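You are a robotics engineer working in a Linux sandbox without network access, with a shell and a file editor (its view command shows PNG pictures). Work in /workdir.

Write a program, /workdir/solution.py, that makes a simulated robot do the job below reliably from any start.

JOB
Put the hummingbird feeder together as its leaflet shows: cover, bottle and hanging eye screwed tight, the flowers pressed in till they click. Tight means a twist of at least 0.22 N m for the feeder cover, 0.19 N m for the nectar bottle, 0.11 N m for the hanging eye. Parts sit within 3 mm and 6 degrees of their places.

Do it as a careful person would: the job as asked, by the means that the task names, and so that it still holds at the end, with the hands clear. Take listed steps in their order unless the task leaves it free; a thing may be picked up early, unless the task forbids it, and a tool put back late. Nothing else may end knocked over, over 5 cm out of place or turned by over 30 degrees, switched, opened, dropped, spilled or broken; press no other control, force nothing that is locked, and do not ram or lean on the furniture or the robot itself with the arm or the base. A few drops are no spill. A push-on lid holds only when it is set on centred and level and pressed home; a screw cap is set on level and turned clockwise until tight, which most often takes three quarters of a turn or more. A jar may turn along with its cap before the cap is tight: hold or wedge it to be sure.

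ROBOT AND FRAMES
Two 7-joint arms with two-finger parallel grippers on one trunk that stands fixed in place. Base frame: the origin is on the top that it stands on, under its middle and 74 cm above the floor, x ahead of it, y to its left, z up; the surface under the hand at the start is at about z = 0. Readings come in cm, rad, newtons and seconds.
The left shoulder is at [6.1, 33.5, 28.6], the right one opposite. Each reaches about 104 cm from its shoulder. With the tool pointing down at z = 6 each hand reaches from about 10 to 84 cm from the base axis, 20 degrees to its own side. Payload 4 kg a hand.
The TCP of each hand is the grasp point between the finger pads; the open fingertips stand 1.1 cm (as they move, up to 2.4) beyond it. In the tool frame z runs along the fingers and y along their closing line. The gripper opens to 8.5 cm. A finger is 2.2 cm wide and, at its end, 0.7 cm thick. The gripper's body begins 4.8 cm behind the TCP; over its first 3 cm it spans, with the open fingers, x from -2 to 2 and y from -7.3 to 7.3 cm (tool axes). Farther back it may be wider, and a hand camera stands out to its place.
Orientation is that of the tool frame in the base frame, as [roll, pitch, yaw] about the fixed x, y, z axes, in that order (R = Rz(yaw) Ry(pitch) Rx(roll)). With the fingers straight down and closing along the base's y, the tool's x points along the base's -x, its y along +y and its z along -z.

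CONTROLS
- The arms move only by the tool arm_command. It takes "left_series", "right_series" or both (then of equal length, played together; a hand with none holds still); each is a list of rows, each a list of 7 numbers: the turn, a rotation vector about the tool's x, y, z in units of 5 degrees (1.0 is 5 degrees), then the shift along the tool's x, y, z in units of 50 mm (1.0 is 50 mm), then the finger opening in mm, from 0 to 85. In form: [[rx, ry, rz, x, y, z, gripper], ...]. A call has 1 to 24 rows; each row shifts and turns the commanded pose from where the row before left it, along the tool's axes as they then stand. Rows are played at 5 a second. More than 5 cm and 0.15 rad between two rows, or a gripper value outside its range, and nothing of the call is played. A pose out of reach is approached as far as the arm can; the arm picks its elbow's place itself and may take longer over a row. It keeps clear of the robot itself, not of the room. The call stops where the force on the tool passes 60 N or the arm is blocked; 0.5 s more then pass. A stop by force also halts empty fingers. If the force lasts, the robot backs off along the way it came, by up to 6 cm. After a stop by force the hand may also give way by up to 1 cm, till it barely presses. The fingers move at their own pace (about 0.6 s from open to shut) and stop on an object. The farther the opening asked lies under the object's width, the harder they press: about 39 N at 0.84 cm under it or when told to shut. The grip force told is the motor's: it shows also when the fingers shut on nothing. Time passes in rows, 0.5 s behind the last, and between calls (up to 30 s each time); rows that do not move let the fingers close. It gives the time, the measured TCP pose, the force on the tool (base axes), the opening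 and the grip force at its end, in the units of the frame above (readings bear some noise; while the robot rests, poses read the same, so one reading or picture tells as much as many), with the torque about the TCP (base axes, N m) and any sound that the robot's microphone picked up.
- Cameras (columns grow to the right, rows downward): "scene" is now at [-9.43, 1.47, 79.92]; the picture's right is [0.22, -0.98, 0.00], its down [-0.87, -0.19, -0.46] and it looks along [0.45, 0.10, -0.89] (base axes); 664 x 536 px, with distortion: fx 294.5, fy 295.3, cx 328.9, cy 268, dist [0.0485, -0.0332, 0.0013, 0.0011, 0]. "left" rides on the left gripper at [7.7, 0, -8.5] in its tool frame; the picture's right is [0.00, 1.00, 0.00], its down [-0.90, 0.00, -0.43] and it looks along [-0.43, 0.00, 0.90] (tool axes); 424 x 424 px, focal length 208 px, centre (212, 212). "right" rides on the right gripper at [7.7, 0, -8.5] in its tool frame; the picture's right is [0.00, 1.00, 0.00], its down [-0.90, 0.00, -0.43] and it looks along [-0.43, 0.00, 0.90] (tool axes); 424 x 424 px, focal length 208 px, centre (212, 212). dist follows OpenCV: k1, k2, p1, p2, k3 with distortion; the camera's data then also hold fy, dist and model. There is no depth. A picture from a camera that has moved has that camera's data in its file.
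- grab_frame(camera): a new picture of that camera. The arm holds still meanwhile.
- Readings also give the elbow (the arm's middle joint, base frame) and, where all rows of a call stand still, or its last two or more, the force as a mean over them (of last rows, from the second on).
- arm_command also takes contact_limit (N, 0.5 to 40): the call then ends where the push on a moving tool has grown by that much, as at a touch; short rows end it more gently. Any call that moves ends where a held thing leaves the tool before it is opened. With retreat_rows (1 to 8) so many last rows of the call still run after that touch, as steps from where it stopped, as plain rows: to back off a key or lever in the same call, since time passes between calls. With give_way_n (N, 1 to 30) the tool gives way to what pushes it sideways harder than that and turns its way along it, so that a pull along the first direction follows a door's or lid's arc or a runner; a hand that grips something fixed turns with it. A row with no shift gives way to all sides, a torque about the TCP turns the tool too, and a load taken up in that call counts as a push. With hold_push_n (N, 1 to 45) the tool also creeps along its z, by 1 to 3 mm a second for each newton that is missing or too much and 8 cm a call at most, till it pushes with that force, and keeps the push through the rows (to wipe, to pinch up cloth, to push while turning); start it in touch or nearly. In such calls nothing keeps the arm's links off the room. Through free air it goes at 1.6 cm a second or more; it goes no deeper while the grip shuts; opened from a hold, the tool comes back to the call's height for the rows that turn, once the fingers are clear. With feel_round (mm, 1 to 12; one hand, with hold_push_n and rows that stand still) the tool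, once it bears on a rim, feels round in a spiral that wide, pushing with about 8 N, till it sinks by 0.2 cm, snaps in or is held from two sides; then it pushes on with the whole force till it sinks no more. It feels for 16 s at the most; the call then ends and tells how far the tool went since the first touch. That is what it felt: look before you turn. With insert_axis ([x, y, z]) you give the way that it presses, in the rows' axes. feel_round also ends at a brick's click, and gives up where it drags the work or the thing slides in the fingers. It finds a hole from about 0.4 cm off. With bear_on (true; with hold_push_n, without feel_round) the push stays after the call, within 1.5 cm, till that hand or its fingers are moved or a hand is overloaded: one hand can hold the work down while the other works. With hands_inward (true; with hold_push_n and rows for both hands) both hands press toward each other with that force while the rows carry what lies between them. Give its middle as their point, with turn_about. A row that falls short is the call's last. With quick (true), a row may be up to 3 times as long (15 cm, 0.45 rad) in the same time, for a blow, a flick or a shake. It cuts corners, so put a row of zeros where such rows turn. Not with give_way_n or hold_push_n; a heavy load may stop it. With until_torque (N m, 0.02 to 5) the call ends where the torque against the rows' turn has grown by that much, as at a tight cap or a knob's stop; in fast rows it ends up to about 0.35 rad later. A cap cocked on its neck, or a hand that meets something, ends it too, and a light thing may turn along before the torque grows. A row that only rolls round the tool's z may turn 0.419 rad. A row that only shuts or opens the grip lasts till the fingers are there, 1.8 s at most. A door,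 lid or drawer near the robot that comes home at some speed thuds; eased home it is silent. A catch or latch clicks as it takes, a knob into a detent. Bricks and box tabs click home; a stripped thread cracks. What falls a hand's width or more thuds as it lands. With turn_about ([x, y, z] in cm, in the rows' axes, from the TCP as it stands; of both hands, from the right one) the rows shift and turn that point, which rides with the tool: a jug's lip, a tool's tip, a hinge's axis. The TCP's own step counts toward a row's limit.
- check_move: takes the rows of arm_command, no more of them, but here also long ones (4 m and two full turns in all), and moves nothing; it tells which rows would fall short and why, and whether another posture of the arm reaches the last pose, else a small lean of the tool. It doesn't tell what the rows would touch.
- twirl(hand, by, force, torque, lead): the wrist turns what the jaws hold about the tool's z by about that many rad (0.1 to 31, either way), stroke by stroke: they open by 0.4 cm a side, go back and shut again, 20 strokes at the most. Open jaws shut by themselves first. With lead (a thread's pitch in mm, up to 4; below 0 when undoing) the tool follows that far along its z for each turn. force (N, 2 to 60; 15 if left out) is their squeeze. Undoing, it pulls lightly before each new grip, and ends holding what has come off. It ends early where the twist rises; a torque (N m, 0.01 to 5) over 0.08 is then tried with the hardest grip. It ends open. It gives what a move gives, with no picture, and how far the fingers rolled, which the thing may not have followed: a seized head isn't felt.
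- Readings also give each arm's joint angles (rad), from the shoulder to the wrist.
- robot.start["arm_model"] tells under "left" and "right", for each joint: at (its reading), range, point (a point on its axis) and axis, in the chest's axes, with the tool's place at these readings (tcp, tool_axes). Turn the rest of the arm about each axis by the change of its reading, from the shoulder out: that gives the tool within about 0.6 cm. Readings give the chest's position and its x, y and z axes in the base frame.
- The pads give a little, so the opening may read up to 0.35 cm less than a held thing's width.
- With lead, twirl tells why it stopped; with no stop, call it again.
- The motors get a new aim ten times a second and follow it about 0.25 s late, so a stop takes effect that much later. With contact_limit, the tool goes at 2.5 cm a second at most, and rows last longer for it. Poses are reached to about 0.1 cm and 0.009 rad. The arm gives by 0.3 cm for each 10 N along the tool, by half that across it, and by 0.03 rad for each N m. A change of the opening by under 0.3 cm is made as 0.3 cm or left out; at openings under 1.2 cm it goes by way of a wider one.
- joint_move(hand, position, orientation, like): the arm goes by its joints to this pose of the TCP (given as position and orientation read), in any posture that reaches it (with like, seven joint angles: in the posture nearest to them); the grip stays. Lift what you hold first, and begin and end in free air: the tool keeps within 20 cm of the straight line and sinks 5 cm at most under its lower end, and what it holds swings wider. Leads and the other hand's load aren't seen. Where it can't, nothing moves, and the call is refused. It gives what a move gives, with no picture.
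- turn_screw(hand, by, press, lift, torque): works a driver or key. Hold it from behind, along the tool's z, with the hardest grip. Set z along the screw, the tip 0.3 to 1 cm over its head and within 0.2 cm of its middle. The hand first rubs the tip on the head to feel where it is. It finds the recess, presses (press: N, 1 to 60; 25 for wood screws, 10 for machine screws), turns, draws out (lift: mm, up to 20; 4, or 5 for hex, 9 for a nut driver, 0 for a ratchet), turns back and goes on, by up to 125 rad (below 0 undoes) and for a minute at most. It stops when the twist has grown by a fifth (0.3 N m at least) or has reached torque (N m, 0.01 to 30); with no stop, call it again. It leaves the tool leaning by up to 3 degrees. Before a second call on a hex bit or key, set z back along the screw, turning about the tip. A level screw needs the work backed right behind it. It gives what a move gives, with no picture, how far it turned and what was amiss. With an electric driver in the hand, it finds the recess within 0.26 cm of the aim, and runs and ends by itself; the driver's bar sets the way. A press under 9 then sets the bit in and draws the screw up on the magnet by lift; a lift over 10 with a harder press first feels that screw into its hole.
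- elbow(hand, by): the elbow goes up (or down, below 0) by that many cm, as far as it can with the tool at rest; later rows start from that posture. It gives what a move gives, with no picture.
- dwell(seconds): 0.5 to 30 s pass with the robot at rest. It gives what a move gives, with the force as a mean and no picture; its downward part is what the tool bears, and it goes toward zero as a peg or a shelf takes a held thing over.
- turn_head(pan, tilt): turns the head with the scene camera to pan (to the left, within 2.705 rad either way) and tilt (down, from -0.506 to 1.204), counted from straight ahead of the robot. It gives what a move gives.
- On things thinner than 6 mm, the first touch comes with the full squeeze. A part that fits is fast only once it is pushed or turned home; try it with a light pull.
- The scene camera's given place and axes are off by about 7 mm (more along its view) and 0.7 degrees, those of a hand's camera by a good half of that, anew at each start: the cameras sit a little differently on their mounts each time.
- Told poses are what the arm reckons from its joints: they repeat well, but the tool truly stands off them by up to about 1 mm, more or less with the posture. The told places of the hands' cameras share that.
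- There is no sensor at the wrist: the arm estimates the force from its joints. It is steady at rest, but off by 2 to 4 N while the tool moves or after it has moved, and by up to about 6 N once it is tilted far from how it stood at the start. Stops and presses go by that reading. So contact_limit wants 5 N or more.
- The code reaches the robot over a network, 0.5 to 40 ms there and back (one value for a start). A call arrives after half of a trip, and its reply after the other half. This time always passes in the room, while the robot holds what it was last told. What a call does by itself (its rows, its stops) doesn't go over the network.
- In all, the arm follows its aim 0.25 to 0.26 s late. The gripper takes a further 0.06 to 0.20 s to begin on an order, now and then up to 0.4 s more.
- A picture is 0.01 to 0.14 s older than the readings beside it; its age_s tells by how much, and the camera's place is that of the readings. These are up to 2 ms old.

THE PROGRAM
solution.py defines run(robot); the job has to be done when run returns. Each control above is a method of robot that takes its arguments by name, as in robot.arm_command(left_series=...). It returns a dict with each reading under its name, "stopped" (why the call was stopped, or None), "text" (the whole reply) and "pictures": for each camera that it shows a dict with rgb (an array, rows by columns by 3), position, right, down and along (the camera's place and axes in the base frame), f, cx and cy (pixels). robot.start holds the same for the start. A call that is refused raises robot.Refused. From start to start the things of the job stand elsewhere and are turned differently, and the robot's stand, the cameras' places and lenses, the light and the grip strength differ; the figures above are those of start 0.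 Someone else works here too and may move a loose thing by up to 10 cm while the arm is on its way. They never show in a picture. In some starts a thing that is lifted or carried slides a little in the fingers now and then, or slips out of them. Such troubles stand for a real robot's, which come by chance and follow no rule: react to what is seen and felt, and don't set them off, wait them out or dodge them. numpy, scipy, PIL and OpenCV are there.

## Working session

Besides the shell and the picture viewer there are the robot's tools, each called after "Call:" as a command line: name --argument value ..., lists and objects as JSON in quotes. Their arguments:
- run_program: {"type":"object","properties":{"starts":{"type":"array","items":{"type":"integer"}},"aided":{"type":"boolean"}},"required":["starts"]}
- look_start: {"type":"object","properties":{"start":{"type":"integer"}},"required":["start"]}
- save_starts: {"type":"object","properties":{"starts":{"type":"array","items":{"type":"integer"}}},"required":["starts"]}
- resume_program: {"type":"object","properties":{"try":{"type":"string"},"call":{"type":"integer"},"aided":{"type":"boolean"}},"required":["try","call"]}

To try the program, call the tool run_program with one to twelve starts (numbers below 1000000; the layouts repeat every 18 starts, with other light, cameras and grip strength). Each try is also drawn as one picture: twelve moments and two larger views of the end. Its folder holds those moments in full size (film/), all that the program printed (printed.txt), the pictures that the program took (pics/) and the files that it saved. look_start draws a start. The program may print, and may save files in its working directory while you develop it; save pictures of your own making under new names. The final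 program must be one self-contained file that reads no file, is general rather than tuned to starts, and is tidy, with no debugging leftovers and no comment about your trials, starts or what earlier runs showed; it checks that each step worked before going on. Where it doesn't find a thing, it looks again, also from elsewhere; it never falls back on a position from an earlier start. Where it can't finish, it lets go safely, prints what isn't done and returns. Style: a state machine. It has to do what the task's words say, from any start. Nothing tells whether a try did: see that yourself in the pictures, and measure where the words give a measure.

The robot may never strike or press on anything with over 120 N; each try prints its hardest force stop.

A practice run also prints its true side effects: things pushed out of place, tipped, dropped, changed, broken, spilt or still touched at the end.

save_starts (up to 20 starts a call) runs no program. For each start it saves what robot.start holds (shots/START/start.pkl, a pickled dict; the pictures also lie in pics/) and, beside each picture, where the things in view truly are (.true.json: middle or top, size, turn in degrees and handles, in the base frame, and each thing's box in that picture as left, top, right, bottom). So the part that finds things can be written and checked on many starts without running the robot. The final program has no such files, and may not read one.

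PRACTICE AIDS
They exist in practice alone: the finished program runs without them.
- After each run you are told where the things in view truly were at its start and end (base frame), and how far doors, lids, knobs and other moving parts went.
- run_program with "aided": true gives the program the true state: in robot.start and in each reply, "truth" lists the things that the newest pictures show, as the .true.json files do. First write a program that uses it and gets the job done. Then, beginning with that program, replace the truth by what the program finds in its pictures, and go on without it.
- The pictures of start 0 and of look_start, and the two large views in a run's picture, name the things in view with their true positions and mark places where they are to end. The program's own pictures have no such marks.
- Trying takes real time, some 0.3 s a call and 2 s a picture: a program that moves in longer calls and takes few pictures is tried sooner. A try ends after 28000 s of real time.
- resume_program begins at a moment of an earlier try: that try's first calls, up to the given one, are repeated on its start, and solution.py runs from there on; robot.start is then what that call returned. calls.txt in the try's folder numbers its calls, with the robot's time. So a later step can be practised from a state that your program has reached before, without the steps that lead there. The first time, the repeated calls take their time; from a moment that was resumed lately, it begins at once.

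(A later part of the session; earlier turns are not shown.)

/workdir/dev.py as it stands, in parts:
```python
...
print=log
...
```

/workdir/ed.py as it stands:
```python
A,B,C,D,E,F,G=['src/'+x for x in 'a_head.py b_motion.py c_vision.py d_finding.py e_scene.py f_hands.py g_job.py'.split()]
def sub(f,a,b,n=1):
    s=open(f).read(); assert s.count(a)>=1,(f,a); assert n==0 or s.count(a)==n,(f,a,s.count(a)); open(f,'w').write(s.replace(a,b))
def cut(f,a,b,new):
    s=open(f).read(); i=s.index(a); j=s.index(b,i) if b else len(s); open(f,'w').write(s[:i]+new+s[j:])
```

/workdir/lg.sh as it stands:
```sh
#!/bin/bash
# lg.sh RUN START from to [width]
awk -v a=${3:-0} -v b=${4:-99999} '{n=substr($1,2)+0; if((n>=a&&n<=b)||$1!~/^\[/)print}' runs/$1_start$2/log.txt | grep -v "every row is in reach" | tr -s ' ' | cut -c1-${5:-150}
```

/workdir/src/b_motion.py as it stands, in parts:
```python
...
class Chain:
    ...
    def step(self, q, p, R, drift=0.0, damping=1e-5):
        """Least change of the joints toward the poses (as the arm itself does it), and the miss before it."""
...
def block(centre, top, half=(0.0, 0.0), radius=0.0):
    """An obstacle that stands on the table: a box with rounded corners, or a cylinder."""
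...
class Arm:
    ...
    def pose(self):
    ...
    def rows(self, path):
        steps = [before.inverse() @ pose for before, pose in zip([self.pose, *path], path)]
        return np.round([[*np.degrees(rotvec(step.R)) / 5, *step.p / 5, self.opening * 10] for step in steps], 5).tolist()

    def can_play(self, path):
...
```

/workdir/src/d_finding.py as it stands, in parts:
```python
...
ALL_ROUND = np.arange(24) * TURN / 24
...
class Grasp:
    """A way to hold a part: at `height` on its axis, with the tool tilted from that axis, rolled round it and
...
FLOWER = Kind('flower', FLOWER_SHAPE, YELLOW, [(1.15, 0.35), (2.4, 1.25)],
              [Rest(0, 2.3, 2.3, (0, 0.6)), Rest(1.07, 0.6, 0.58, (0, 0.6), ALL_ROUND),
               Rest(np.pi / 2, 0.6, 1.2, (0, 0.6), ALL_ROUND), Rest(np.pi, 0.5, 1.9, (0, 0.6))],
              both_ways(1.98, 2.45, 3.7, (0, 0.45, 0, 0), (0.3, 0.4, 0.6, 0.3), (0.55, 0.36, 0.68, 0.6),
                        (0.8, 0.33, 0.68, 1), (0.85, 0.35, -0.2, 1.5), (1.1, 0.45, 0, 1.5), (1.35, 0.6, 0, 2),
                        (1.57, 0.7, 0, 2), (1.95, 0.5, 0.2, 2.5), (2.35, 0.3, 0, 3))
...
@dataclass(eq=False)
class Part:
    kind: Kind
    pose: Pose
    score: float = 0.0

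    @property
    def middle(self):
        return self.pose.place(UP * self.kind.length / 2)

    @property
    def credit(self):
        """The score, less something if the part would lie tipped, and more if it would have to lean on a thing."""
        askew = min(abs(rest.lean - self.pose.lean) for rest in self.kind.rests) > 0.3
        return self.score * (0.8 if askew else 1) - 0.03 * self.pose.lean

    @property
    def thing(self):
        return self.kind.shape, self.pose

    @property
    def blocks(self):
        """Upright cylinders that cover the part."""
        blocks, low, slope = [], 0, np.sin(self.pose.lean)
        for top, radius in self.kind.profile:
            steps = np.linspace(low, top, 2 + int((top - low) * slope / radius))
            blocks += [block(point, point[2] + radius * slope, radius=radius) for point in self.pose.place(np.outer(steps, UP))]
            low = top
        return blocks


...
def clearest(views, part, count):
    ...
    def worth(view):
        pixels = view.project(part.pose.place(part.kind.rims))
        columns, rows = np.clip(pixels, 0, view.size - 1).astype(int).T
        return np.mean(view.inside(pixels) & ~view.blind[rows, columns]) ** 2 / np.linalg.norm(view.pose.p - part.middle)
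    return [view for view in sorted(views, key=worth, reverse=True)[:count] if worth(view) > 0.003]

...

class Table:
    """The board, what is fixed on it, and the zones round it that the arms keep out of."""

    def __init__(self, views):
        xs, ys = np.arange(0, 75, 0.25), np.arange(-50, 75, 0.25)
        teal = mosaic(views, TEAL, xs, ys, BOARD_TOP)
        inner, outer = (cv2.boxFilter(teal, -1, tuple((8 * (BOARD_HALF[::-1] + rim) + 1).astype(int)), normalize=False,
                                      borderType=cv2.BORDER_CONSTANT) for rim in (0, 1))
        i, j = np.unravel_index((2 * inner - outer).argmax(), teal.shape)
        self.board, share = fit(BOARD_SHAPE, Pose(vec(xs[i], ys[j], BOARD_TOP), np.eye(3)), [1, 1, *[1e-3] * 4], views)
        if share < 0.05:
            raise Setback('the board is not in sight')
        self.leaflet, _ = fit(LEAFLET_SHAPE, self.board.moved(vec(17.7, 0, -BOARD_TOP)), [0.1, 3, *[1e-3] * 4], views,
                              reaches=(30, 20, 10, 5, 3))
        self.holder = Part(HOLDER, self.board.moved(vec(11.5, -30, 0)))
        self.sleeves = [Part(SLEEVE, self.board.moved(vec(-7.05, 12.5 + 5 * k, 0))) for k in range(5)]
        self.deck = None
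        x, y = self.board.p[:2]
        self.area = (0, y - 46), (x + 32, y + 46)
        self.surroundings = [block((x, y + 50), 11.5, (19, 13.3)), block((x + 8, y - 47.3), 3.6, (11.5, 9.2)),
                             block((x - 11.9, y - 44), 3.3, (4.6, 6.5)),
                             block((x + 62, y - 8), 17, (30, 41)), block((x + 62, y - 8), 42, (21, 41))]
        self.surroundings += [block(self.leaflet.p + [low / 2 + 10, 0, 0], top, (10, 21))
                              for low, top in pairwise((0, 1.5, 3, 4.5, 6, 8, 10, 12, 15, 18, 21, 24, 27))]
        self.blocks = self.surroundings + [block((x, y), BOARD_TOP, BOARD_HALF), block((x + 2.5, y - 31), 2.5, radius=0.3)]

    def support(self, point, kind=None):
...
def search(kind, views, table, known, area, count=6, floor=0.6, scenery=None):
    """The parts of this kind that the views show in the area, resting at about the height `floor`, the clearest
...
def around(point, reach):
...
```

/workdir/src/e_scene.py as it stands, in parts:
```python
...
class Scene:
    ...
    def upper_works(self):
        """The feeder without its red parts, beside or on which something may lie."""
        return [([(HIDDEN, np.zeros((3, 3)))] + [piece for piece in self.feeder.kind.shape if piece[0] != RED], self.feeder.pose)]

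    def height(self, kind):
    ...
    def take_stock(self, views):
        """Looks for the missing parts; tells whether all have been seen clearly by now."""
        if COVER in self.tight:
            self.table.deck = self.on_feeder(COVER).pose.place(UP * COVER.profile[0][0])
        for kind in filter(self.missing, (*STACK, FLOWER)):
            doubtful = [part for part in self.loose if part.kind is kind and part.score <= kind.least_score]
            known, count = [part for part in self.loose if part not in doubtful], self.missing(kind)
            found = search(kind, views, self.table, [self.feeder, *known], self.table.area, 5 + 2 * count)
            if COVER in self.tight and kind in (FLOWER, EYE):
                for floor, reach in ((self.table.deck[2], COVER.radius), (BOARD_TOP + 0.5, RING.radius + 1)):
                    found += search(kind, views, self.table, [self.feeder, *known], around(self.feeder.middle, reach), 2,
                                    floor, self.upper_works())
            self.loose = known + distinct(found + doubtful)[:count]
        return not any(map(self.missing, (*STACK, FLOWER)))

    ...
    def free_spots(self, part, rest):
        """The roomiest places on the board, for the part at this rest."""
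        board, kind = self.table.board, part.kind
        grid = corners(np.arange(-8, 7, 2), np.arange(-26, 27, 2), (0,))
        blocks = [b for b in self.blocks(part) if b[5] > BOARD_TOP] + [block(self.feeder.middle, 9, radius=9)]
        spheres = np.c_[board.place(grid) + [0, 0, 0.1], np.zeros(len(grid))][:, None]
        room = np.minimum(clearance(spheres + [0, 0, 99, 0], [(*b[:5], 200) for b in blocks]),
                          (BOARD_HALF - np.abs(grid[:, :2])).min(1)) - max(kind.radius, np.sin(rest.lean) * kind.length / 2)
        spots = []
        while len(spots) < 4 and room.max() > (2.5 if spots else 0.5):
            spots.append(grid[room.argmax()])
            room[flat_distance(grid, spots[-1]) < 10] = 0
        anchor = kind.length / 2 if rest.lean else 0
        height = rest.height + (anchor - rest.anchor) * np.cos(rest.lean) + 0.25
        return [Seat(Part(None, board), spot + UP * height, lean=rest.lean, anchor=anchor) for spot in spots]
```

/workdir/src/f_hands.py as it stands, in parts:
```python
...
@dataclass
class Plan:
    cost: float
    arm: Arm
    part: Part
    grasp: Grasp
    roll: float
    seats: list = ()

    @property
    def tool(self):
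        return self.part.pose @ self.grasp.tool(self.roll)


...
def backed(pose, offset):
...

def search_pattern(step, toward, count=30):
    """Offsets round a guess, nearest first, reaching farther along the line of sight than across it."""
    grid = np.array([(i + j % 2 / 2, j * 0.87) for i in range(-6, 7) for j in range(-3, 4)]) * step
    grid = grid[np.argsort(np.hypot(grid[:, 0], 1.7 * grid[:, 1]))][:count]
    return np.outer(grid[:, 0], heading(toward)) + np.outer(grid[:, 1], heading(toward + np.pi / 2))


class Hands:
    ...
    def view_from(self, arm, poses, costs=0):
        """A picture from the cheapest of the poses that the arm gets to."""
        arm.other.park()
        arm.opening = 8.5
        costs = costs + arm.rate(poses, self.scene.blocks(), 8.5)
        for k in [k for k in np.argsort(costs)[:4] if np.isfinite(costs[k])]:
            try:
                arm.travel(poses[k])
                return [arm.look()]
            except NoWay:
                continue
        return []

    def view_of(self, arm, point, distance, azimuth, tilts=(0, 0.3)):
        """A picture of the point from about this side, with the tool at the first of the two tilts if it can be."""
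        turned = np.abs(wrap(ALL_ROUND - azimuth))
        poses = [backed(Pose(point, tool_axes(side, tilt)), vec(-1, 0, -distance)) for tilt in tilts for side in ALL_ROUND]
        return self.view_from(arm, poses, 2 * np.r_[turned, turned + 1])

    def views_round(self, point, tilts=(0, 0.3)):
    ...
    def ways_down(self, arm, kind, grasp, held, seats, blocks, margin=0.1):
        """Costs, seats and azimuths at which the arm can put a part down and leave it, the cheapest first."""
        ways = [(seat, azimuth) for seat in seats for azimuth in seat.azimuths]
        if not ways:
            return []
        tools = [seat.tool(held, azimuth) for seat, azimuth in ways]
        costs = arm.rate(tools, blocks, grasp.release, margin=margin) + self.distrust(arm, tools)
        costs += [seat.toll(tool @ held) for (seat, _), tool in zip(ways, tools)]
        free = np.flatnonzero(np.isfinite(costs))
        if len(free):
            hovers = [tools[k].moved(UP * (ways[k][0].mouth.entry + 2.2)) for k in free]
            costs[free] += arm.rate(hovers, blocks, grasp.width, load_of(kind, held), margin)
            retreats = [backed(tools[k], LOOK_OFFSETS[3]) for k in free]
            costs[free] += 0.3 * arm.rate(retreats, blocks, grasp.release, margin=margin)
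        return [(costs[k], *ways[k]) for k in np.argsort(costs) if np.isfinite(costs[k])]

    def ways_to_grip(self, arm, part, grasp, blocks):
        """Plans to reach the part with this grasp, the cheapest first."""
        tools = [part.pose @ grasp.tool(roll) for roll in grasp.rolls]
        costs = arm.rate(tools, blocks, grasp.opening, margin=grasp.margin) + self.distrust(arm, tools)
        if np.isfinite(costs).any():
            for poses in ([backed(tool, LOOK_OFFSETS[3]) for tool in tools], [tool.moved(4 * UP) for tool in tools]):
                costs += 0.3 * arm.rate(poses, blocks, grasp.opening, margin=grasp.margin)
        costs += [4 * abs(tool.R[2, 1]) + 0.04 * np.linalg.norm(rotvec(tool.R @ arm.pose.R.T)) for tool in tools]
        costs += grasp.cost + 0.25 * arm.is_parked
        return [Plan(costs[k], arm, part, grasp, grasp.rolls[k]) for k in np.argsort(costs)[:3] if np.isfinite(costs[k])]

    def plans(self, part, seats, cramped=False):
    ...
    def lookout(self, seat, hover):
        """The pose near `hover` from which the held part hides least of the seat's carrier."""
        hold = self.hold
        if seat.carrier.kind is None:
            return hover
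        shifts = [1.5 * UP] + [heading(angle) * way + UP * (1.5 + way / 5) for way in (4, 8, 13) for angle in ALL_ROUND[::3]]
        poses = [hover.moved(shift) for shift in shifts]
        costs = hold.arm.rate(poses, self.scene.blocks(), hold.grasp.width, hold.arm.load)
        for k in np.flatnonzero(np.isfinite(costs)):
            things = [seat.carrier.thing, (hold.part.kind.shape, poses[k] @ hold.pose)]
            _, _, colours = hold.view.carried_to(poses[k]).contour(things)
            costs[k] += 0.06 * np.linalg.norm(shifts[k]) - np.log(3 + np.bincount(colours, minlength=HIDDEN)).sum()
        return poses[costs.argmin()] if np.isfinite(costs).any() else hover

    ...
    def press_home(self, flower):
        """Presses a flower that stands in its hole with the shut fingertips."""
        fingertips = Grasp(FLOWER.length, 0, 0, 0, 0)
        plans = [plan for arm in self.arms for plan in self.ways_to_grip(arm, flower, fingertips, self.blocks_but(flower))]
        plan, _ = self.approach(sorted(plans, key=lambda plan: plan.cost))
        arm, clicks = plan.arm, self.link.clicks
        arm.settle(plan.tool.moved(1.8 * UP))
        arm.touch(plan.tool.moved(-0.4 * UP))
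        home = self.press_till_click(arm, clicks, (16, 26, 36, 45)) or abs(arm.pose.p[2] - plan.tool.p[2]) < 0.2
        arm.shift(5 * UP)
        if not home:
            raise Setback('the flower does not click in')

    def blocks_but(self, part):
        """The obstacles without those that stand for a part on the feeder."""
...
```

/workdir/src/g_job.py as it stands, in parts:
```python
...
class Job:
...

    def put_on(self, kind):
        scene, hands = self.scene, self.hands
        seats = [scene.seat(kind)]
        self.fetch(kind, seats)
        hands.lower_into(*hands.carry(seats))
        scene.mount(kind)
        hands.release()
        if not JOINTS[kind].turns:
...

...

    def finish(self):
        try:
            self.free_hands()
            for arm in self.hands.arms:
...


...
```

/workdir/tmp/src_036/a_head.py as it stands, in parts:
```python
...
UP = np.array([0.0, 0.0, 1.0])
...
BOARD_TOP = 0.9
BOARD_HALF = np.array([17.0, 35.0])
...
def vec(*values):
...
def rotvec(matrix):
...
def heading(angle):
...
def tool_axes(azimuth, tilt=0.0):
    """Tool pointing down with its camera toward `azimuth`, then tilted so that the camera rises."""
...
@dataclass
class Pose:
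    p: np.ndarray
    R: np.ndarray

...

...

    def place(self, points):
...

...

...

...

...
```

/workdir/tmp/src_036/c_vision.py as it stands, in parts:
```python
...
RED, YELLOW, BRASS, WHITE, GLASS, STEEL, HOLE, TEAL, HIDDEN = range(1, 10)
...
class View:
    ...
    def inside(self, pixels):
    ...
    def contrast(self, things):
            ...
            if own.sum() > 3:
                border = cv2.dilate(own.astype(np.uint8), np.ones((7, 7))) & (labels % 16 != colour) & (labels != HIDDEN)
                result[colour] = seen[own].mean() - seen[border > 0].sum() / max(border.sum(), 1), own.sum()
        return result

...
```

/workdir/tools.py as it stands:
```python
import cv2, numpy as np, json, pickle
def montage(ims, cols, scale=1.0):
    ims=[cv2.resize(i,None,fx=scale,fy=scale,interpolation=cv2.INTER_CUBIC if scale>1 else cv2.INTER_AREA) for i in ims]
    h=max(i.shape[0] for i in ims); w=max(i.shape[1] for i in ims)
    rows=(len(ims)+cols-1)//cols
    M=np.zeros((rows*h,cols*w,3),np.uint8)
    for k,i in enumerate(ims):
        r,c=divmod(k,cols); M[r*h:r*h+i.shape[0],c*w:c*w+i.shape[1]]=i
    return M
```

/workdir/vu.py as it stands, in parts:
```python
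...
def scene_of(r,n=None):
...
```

```bash
cd /workdir && cat > e.py <<'E'
from ed import *
sub(B,'''        return np.round([[*np.degrees(rotvec(step.R)) / 5, *step.p / 5, self.opening * 10] for step in steps], 5).tolist()
''','''        rows = [[*np.degrees(rotvec(step.R)) / 5, *step.p / 5, self.opening * 10] for step in steps]
        return np.round(rows, 5).tolist()
''')
sub(C,'''                border = cv2.dilate(own.astype(np.uint8), np.ones((7, 7))) & (labels % 16 != colour) & (labels != HIDDEN)
                result[colour] = seen[own].mean() - seen[border > 0].sum() / max(border.sum(), 1), own.sum()
''','''                near = cv2.dilate(own.astype(np.uint8), np.ones((7, 7))) > 0
                border = near & (labels % 16 != colour) & (labels != HIDDEN)
                result[colour] = seen[own].mean() - seen[border].sum() / max(border.sum(), 1), own.sum()
''')
sub(D,'''            blocks += [block(point, point[2] + radius * slope, radius=radius) for point in self.pose.place(np.outer(steps, UP))]
''','''            blocks += [block(point, point[2] + radius * slope, radius=radius)
                       for point in self.pose.place(np.outer(steps, UP))]
''')
sub(D,'''        return np.mean(view.inside(pixels) & ~view.blind[rows, columns]) ** 2 / np.linalg.norm(view.pose.p - part.middle)
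''','''        in_sight = np.mean(view.inside(pixels) & ~view.blind[rows, columns])
        return in_sight ** 2 / np.linalg.norm(view.pose.p - part.middle)
''')
sub(D,'''        self.blocks = self.surroundings + [block((x, y), BOARD_TOP, BOARD_HALF), block((x + 2.5, y - 31), 2.5, radius=0.3)]
''','''        peg = block((x + 2.5, y - 31), 2.5, radius=0.3)
        self.blocks = self.surroundings + [block((x, y), BOARD_TOP, BOARD_HALF), peg]
''')
sub(D,'''        self.surroundings = [block((x, y + 50), 11.5, (19, 13.3)), block((x + 8, y - 47.3), 3.6, (11.5, 9.2)),
                             block((x - 11.9, y - 44), 3.3, (4.6, 6.5)),
                             block((x + 62, y - 8), 17, (30, 41)), block((x + 62, y - 8), 42, (21, 41))]
''','''        self.surroundings = [block((x + ahead, y + left), top, half) for (ahead, left), top, half in KEEP_OUT]
''')
sub(D,'''class Table:
''','''# Zones beside and behind the board that hold other things: middle from the board's, top, half the size.
KEEP_OUT = [((0, 50), 11.5, (19, 13.3)), ((8, -47.3), 3.6, (11.5, 9.2)), ((-11.9, -44), 3.3, (4.6, 6.5)),
            ((62, -8), 17, (30, 41)), ((62, -8), 42, (21, 41))]


class Table:
''')
sub(E,'''        return [([(HIDDEN, np.zeros((3, 3)))] + [piece for piece in self.feeder.kind.shape if piece[0] != RED], self.feeder.pose)]
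''','''        pieces = [(colour, points) for colour, points in self.feeder.kind.shape if colour != RED]
        return [([(HIDDEN, np.zeros((3, 3)))] + pieces, self.feeder.pose)]
''')
sub(E,'''                    found += search(kind, views, self.table, [self.feeder, *known], around(self.feeder.middle, reach), 2,
                                    floor, self.upper_works())
''','''                    found += search(kind, views, self.table, [self.feeder, *known], around(self.feeder.middle, reach),
                                    2, floor, self.upper_works())
''')
sub(E,'''                          (BOARD_HALF - np.abs(grid[:, :2])).min(1)) - max(kind.radius, np.sin(rest.lean) * kind.length / 2)
''','''                          (BOARD_HALF - np.abs(grid[:, :2])).min(1))
        room -= max(kind.radius, np.sin(rest.lean) * kind.length / 2)
''')
sub(F,'''        poses = [backed(Pose(point, tool_axes(side, tilt)), vec(-1, 0, -distance)) for tilt in tilts for side in ALL_ROUND]
''','''        poses = [backed(Pose(point, tool_axes(side, tilt)), vec(-1, 0, -distance))
                 for tilt, side in product(tilts, ALL_ROUND)]
''')
sub(F,'''        return [Plan(costs[k], arm, part, grasp, grasp.rolls[k]) for k in np.argsort(costs)[:3] if np.isfinite(costs[k])]
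''','''        return [Plan(costs[k], arm, part, grasp, grasp.rolls[k]) for k in cheapest(costs, 3)]
''')
sub(F,"for k in [k for k in np.argsort(costs)[:4] if np.isfinite(costs[k])]:","for k in cheapest(costs, 4):")
sub(F,"for k in np.argsort(costs) if np.isfinite(costs[k])]","for k in cheapest(costs)]")
sub(F,'''def search_pattern(''','''def cheapest(costs, count=None):
    """Where the costs are finite, from the least on."""
    return [k for k in np.argsort(costs)[:count] if np.isfinite(costs[k])]


def search_pattern(''')
sub(F,'''        shifts = [1.5 * UP] + [heading(angle) * way + UP * (1.5 + way / 5) for way in (4, 8, 13) for angle in ALL_ROUND[::3]]
''','''        shifts = [1.5 * UP] + [heading(angle) * way + UP * (1.5 + way / 5)
                               for way, angle in product((4, 8, 13), ALL_ROUND[::3])]
''')
sub(F,'''        fingertips = Grasp(FLOWER.length, 0, 0, 0, 0)
        plans = [plan for arm in self.arms for plan in self.ways_to_grip(arm, flower, fingertips, self.blocks_but(flower))]
''','''        fingertips, blocks = Grasp(FLOWER.length, 0, 0, 0, 0), self.blocks_but(flower)
        plans = [plan for arm in self.arms for plan in self.ways_to_grip(arm, flower, fingertips, blocks)]
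''')
sub(A,'''class Pose:
''','''class Pose:
    """A place and the axes of a frame; a part's z is its axis, from its foot to its top."""
''')
sub(D,'''class Part:
''','''class Part:
    """A part where it was seen, and how well the pictures agreed with that."""
''')
sub(F,'''class Plan:
''','''class Plan:
    """Which arm takes a part in which grip, and the seats to which that grip suits."""
''')
sub(G,'''    def put_on(self, kind):
''','''    def put_on(self, kind):
        """Sets a part into its place on the feeder."""
''')
sub(G,'''    def finish(self):
''','''    def finish(self):
        """Parks both arms and tells what is not done."""
''')
E
python3 e.py && python3 build.py final && awk 'length>120{print FILENAME": "FNR": "length}' src/*.py; python3 -c "import solution"; cat tmp/bf_f.txt; python3 build.py dev 7; python3 -c "
from vu import *
s=scene_of('036_start72',100); print(len(s.table.blocks))"
```

```text
036_start81 [269, 271] true 0 old 0.68  | e 0.11 lean 0 sc 0.74 | e 3.56 lean 61 sc 0.60 2s
036_start84 [246, 248] true 0 old 1.22  | e 0.06 lean 0 sc 0.53 | e 0.07 lean 0 sc 0.58 1s
036_start84 [262, 262] true 0 old 0.54  | e 0.54 lean 145 sc 0.67 | e 0.54 lean 144 sc 0.67 1s
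036_start84 [274, 274] true 0 old 0.54  | e 0.53 lean 145 sc 0.65 | e 0.53 lean 144 sc 0.66 1s
036_start84 [279] true 0 old 0.55  | e 0.24 lean 0 sc 0.61 1s
036_start84 [313, 313] true 0 old 0.55  | e 0.05 lean 0 sc 0.52 | e 0.06 lean 0 sc 0.53 1s
036_start84 [338, 338] true 0 old 0.70  | e 0.07 lean 0 sc 0.52 | e 0.07 lean 0 sc 0.52 1s
036_start84 [346, 346] true 0 old 0.52  | e 0.53 lean 145 sc 0.64 | e 0.53 lean 145 sc 0.64 1s
036_start85 [161, 163] true 0 old 0.15  | e 0.12 lean 0 sc 0.64 | e 8.77 lean 180 sc 0.75 1s
036_start86 [157, 159] true 0 old 0.33  | e 0.03 lean 0 sc 0.59 | e 6.80 lean 144 sc 0.78 2s
86 10 [0.1 0.1]
19
```

```bash
cd /workdir && ./lg.sh 036 85 158 175 190 | head -9; ./lg.sh 036 86 154 175 190 | head -9
```

```text
[161 339s] plan right flower tilt 0.00 h 1.98 cost 0.41 tool z [-0. 0. -1.] to feeder
[161 339s] seen flower [13.02 12.81 1.2 ] lean 0 ERR [0.12 0.01 0. ] t0 moved 0.04 score 0.65
[163 341s] seen flower [ 4.25 14.23 1.2 ] lean 180 ERR [0.15 0.03 0. ] t180 moved 12.88 score 0.74
[163 341s] seen flower [ 4.25 14.23 1.2 ] lean 180 ERR [0.15 0.03 0. ] t180 moved 0.00 score 0.74
[166 350s] plan right flower tilt 0.30 h 1.98 cost 0.70 tool z [-0.2 0.22 -0.96] to feeder
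[166 350s] seen flower [18.19 30.5 2.1 ] lean 0 ERR [ 0.19 -0. 0. ] t0 moved 0.18 score 0.64
[168 351s] seen flower [18.2 30.52 2.09] lean 0 ERR [ 0.2 0.02 -0.01] t0 moved 0.02 score 0.66
[175 358s] gap 2.40
[157 328s] plan right flower tilt 0.30 h 1.98 cost 0.73 tool z [-0.27 -0.13 -0.96] to feeder
[157 328s] seen flower [12.83 3.71 1.2 ] lean 0 ERR [0.03 0.01 0. ] t0 moved 0.06 score 0.60
[159 330s] seen flower [8.34 8.78 1.87] lean 144 ERR [-0.06 0.28 0.17] t150 moved 10.60 score 0.78
[159 330s] seen flower [8.34 8.78 1.87] lean 144 ERR [-0.06 0.28 0.17] t150 moved 0.00 score 0.78
[162 337s] plan right flower tilt 0.30 h 1.98 cost 0.64 tool z [-0.26 -0.14 -0.96] to feeder
[162 337s] seen flower [14.76 24.71 2.1 ] lean 0 ERR [0.06 0.01 0. ] t0 moved 0.02 score 0.59
[164 338s] seen flower [14.73 24.71 2.08] lean 0 ERR [ 0.03 0.01 -0.02] t0 moved 0.03 score 0.58
[169 344s] gap 2.30
[171 346s] held flower [14.75 24.63 6.21] lean 0 ERR [ 0.05 0.03 -0.09] t0 ch [-0.04 -0.03 -0.02] 0.1d TRUE [-0.79 -0.03 2.68]
```

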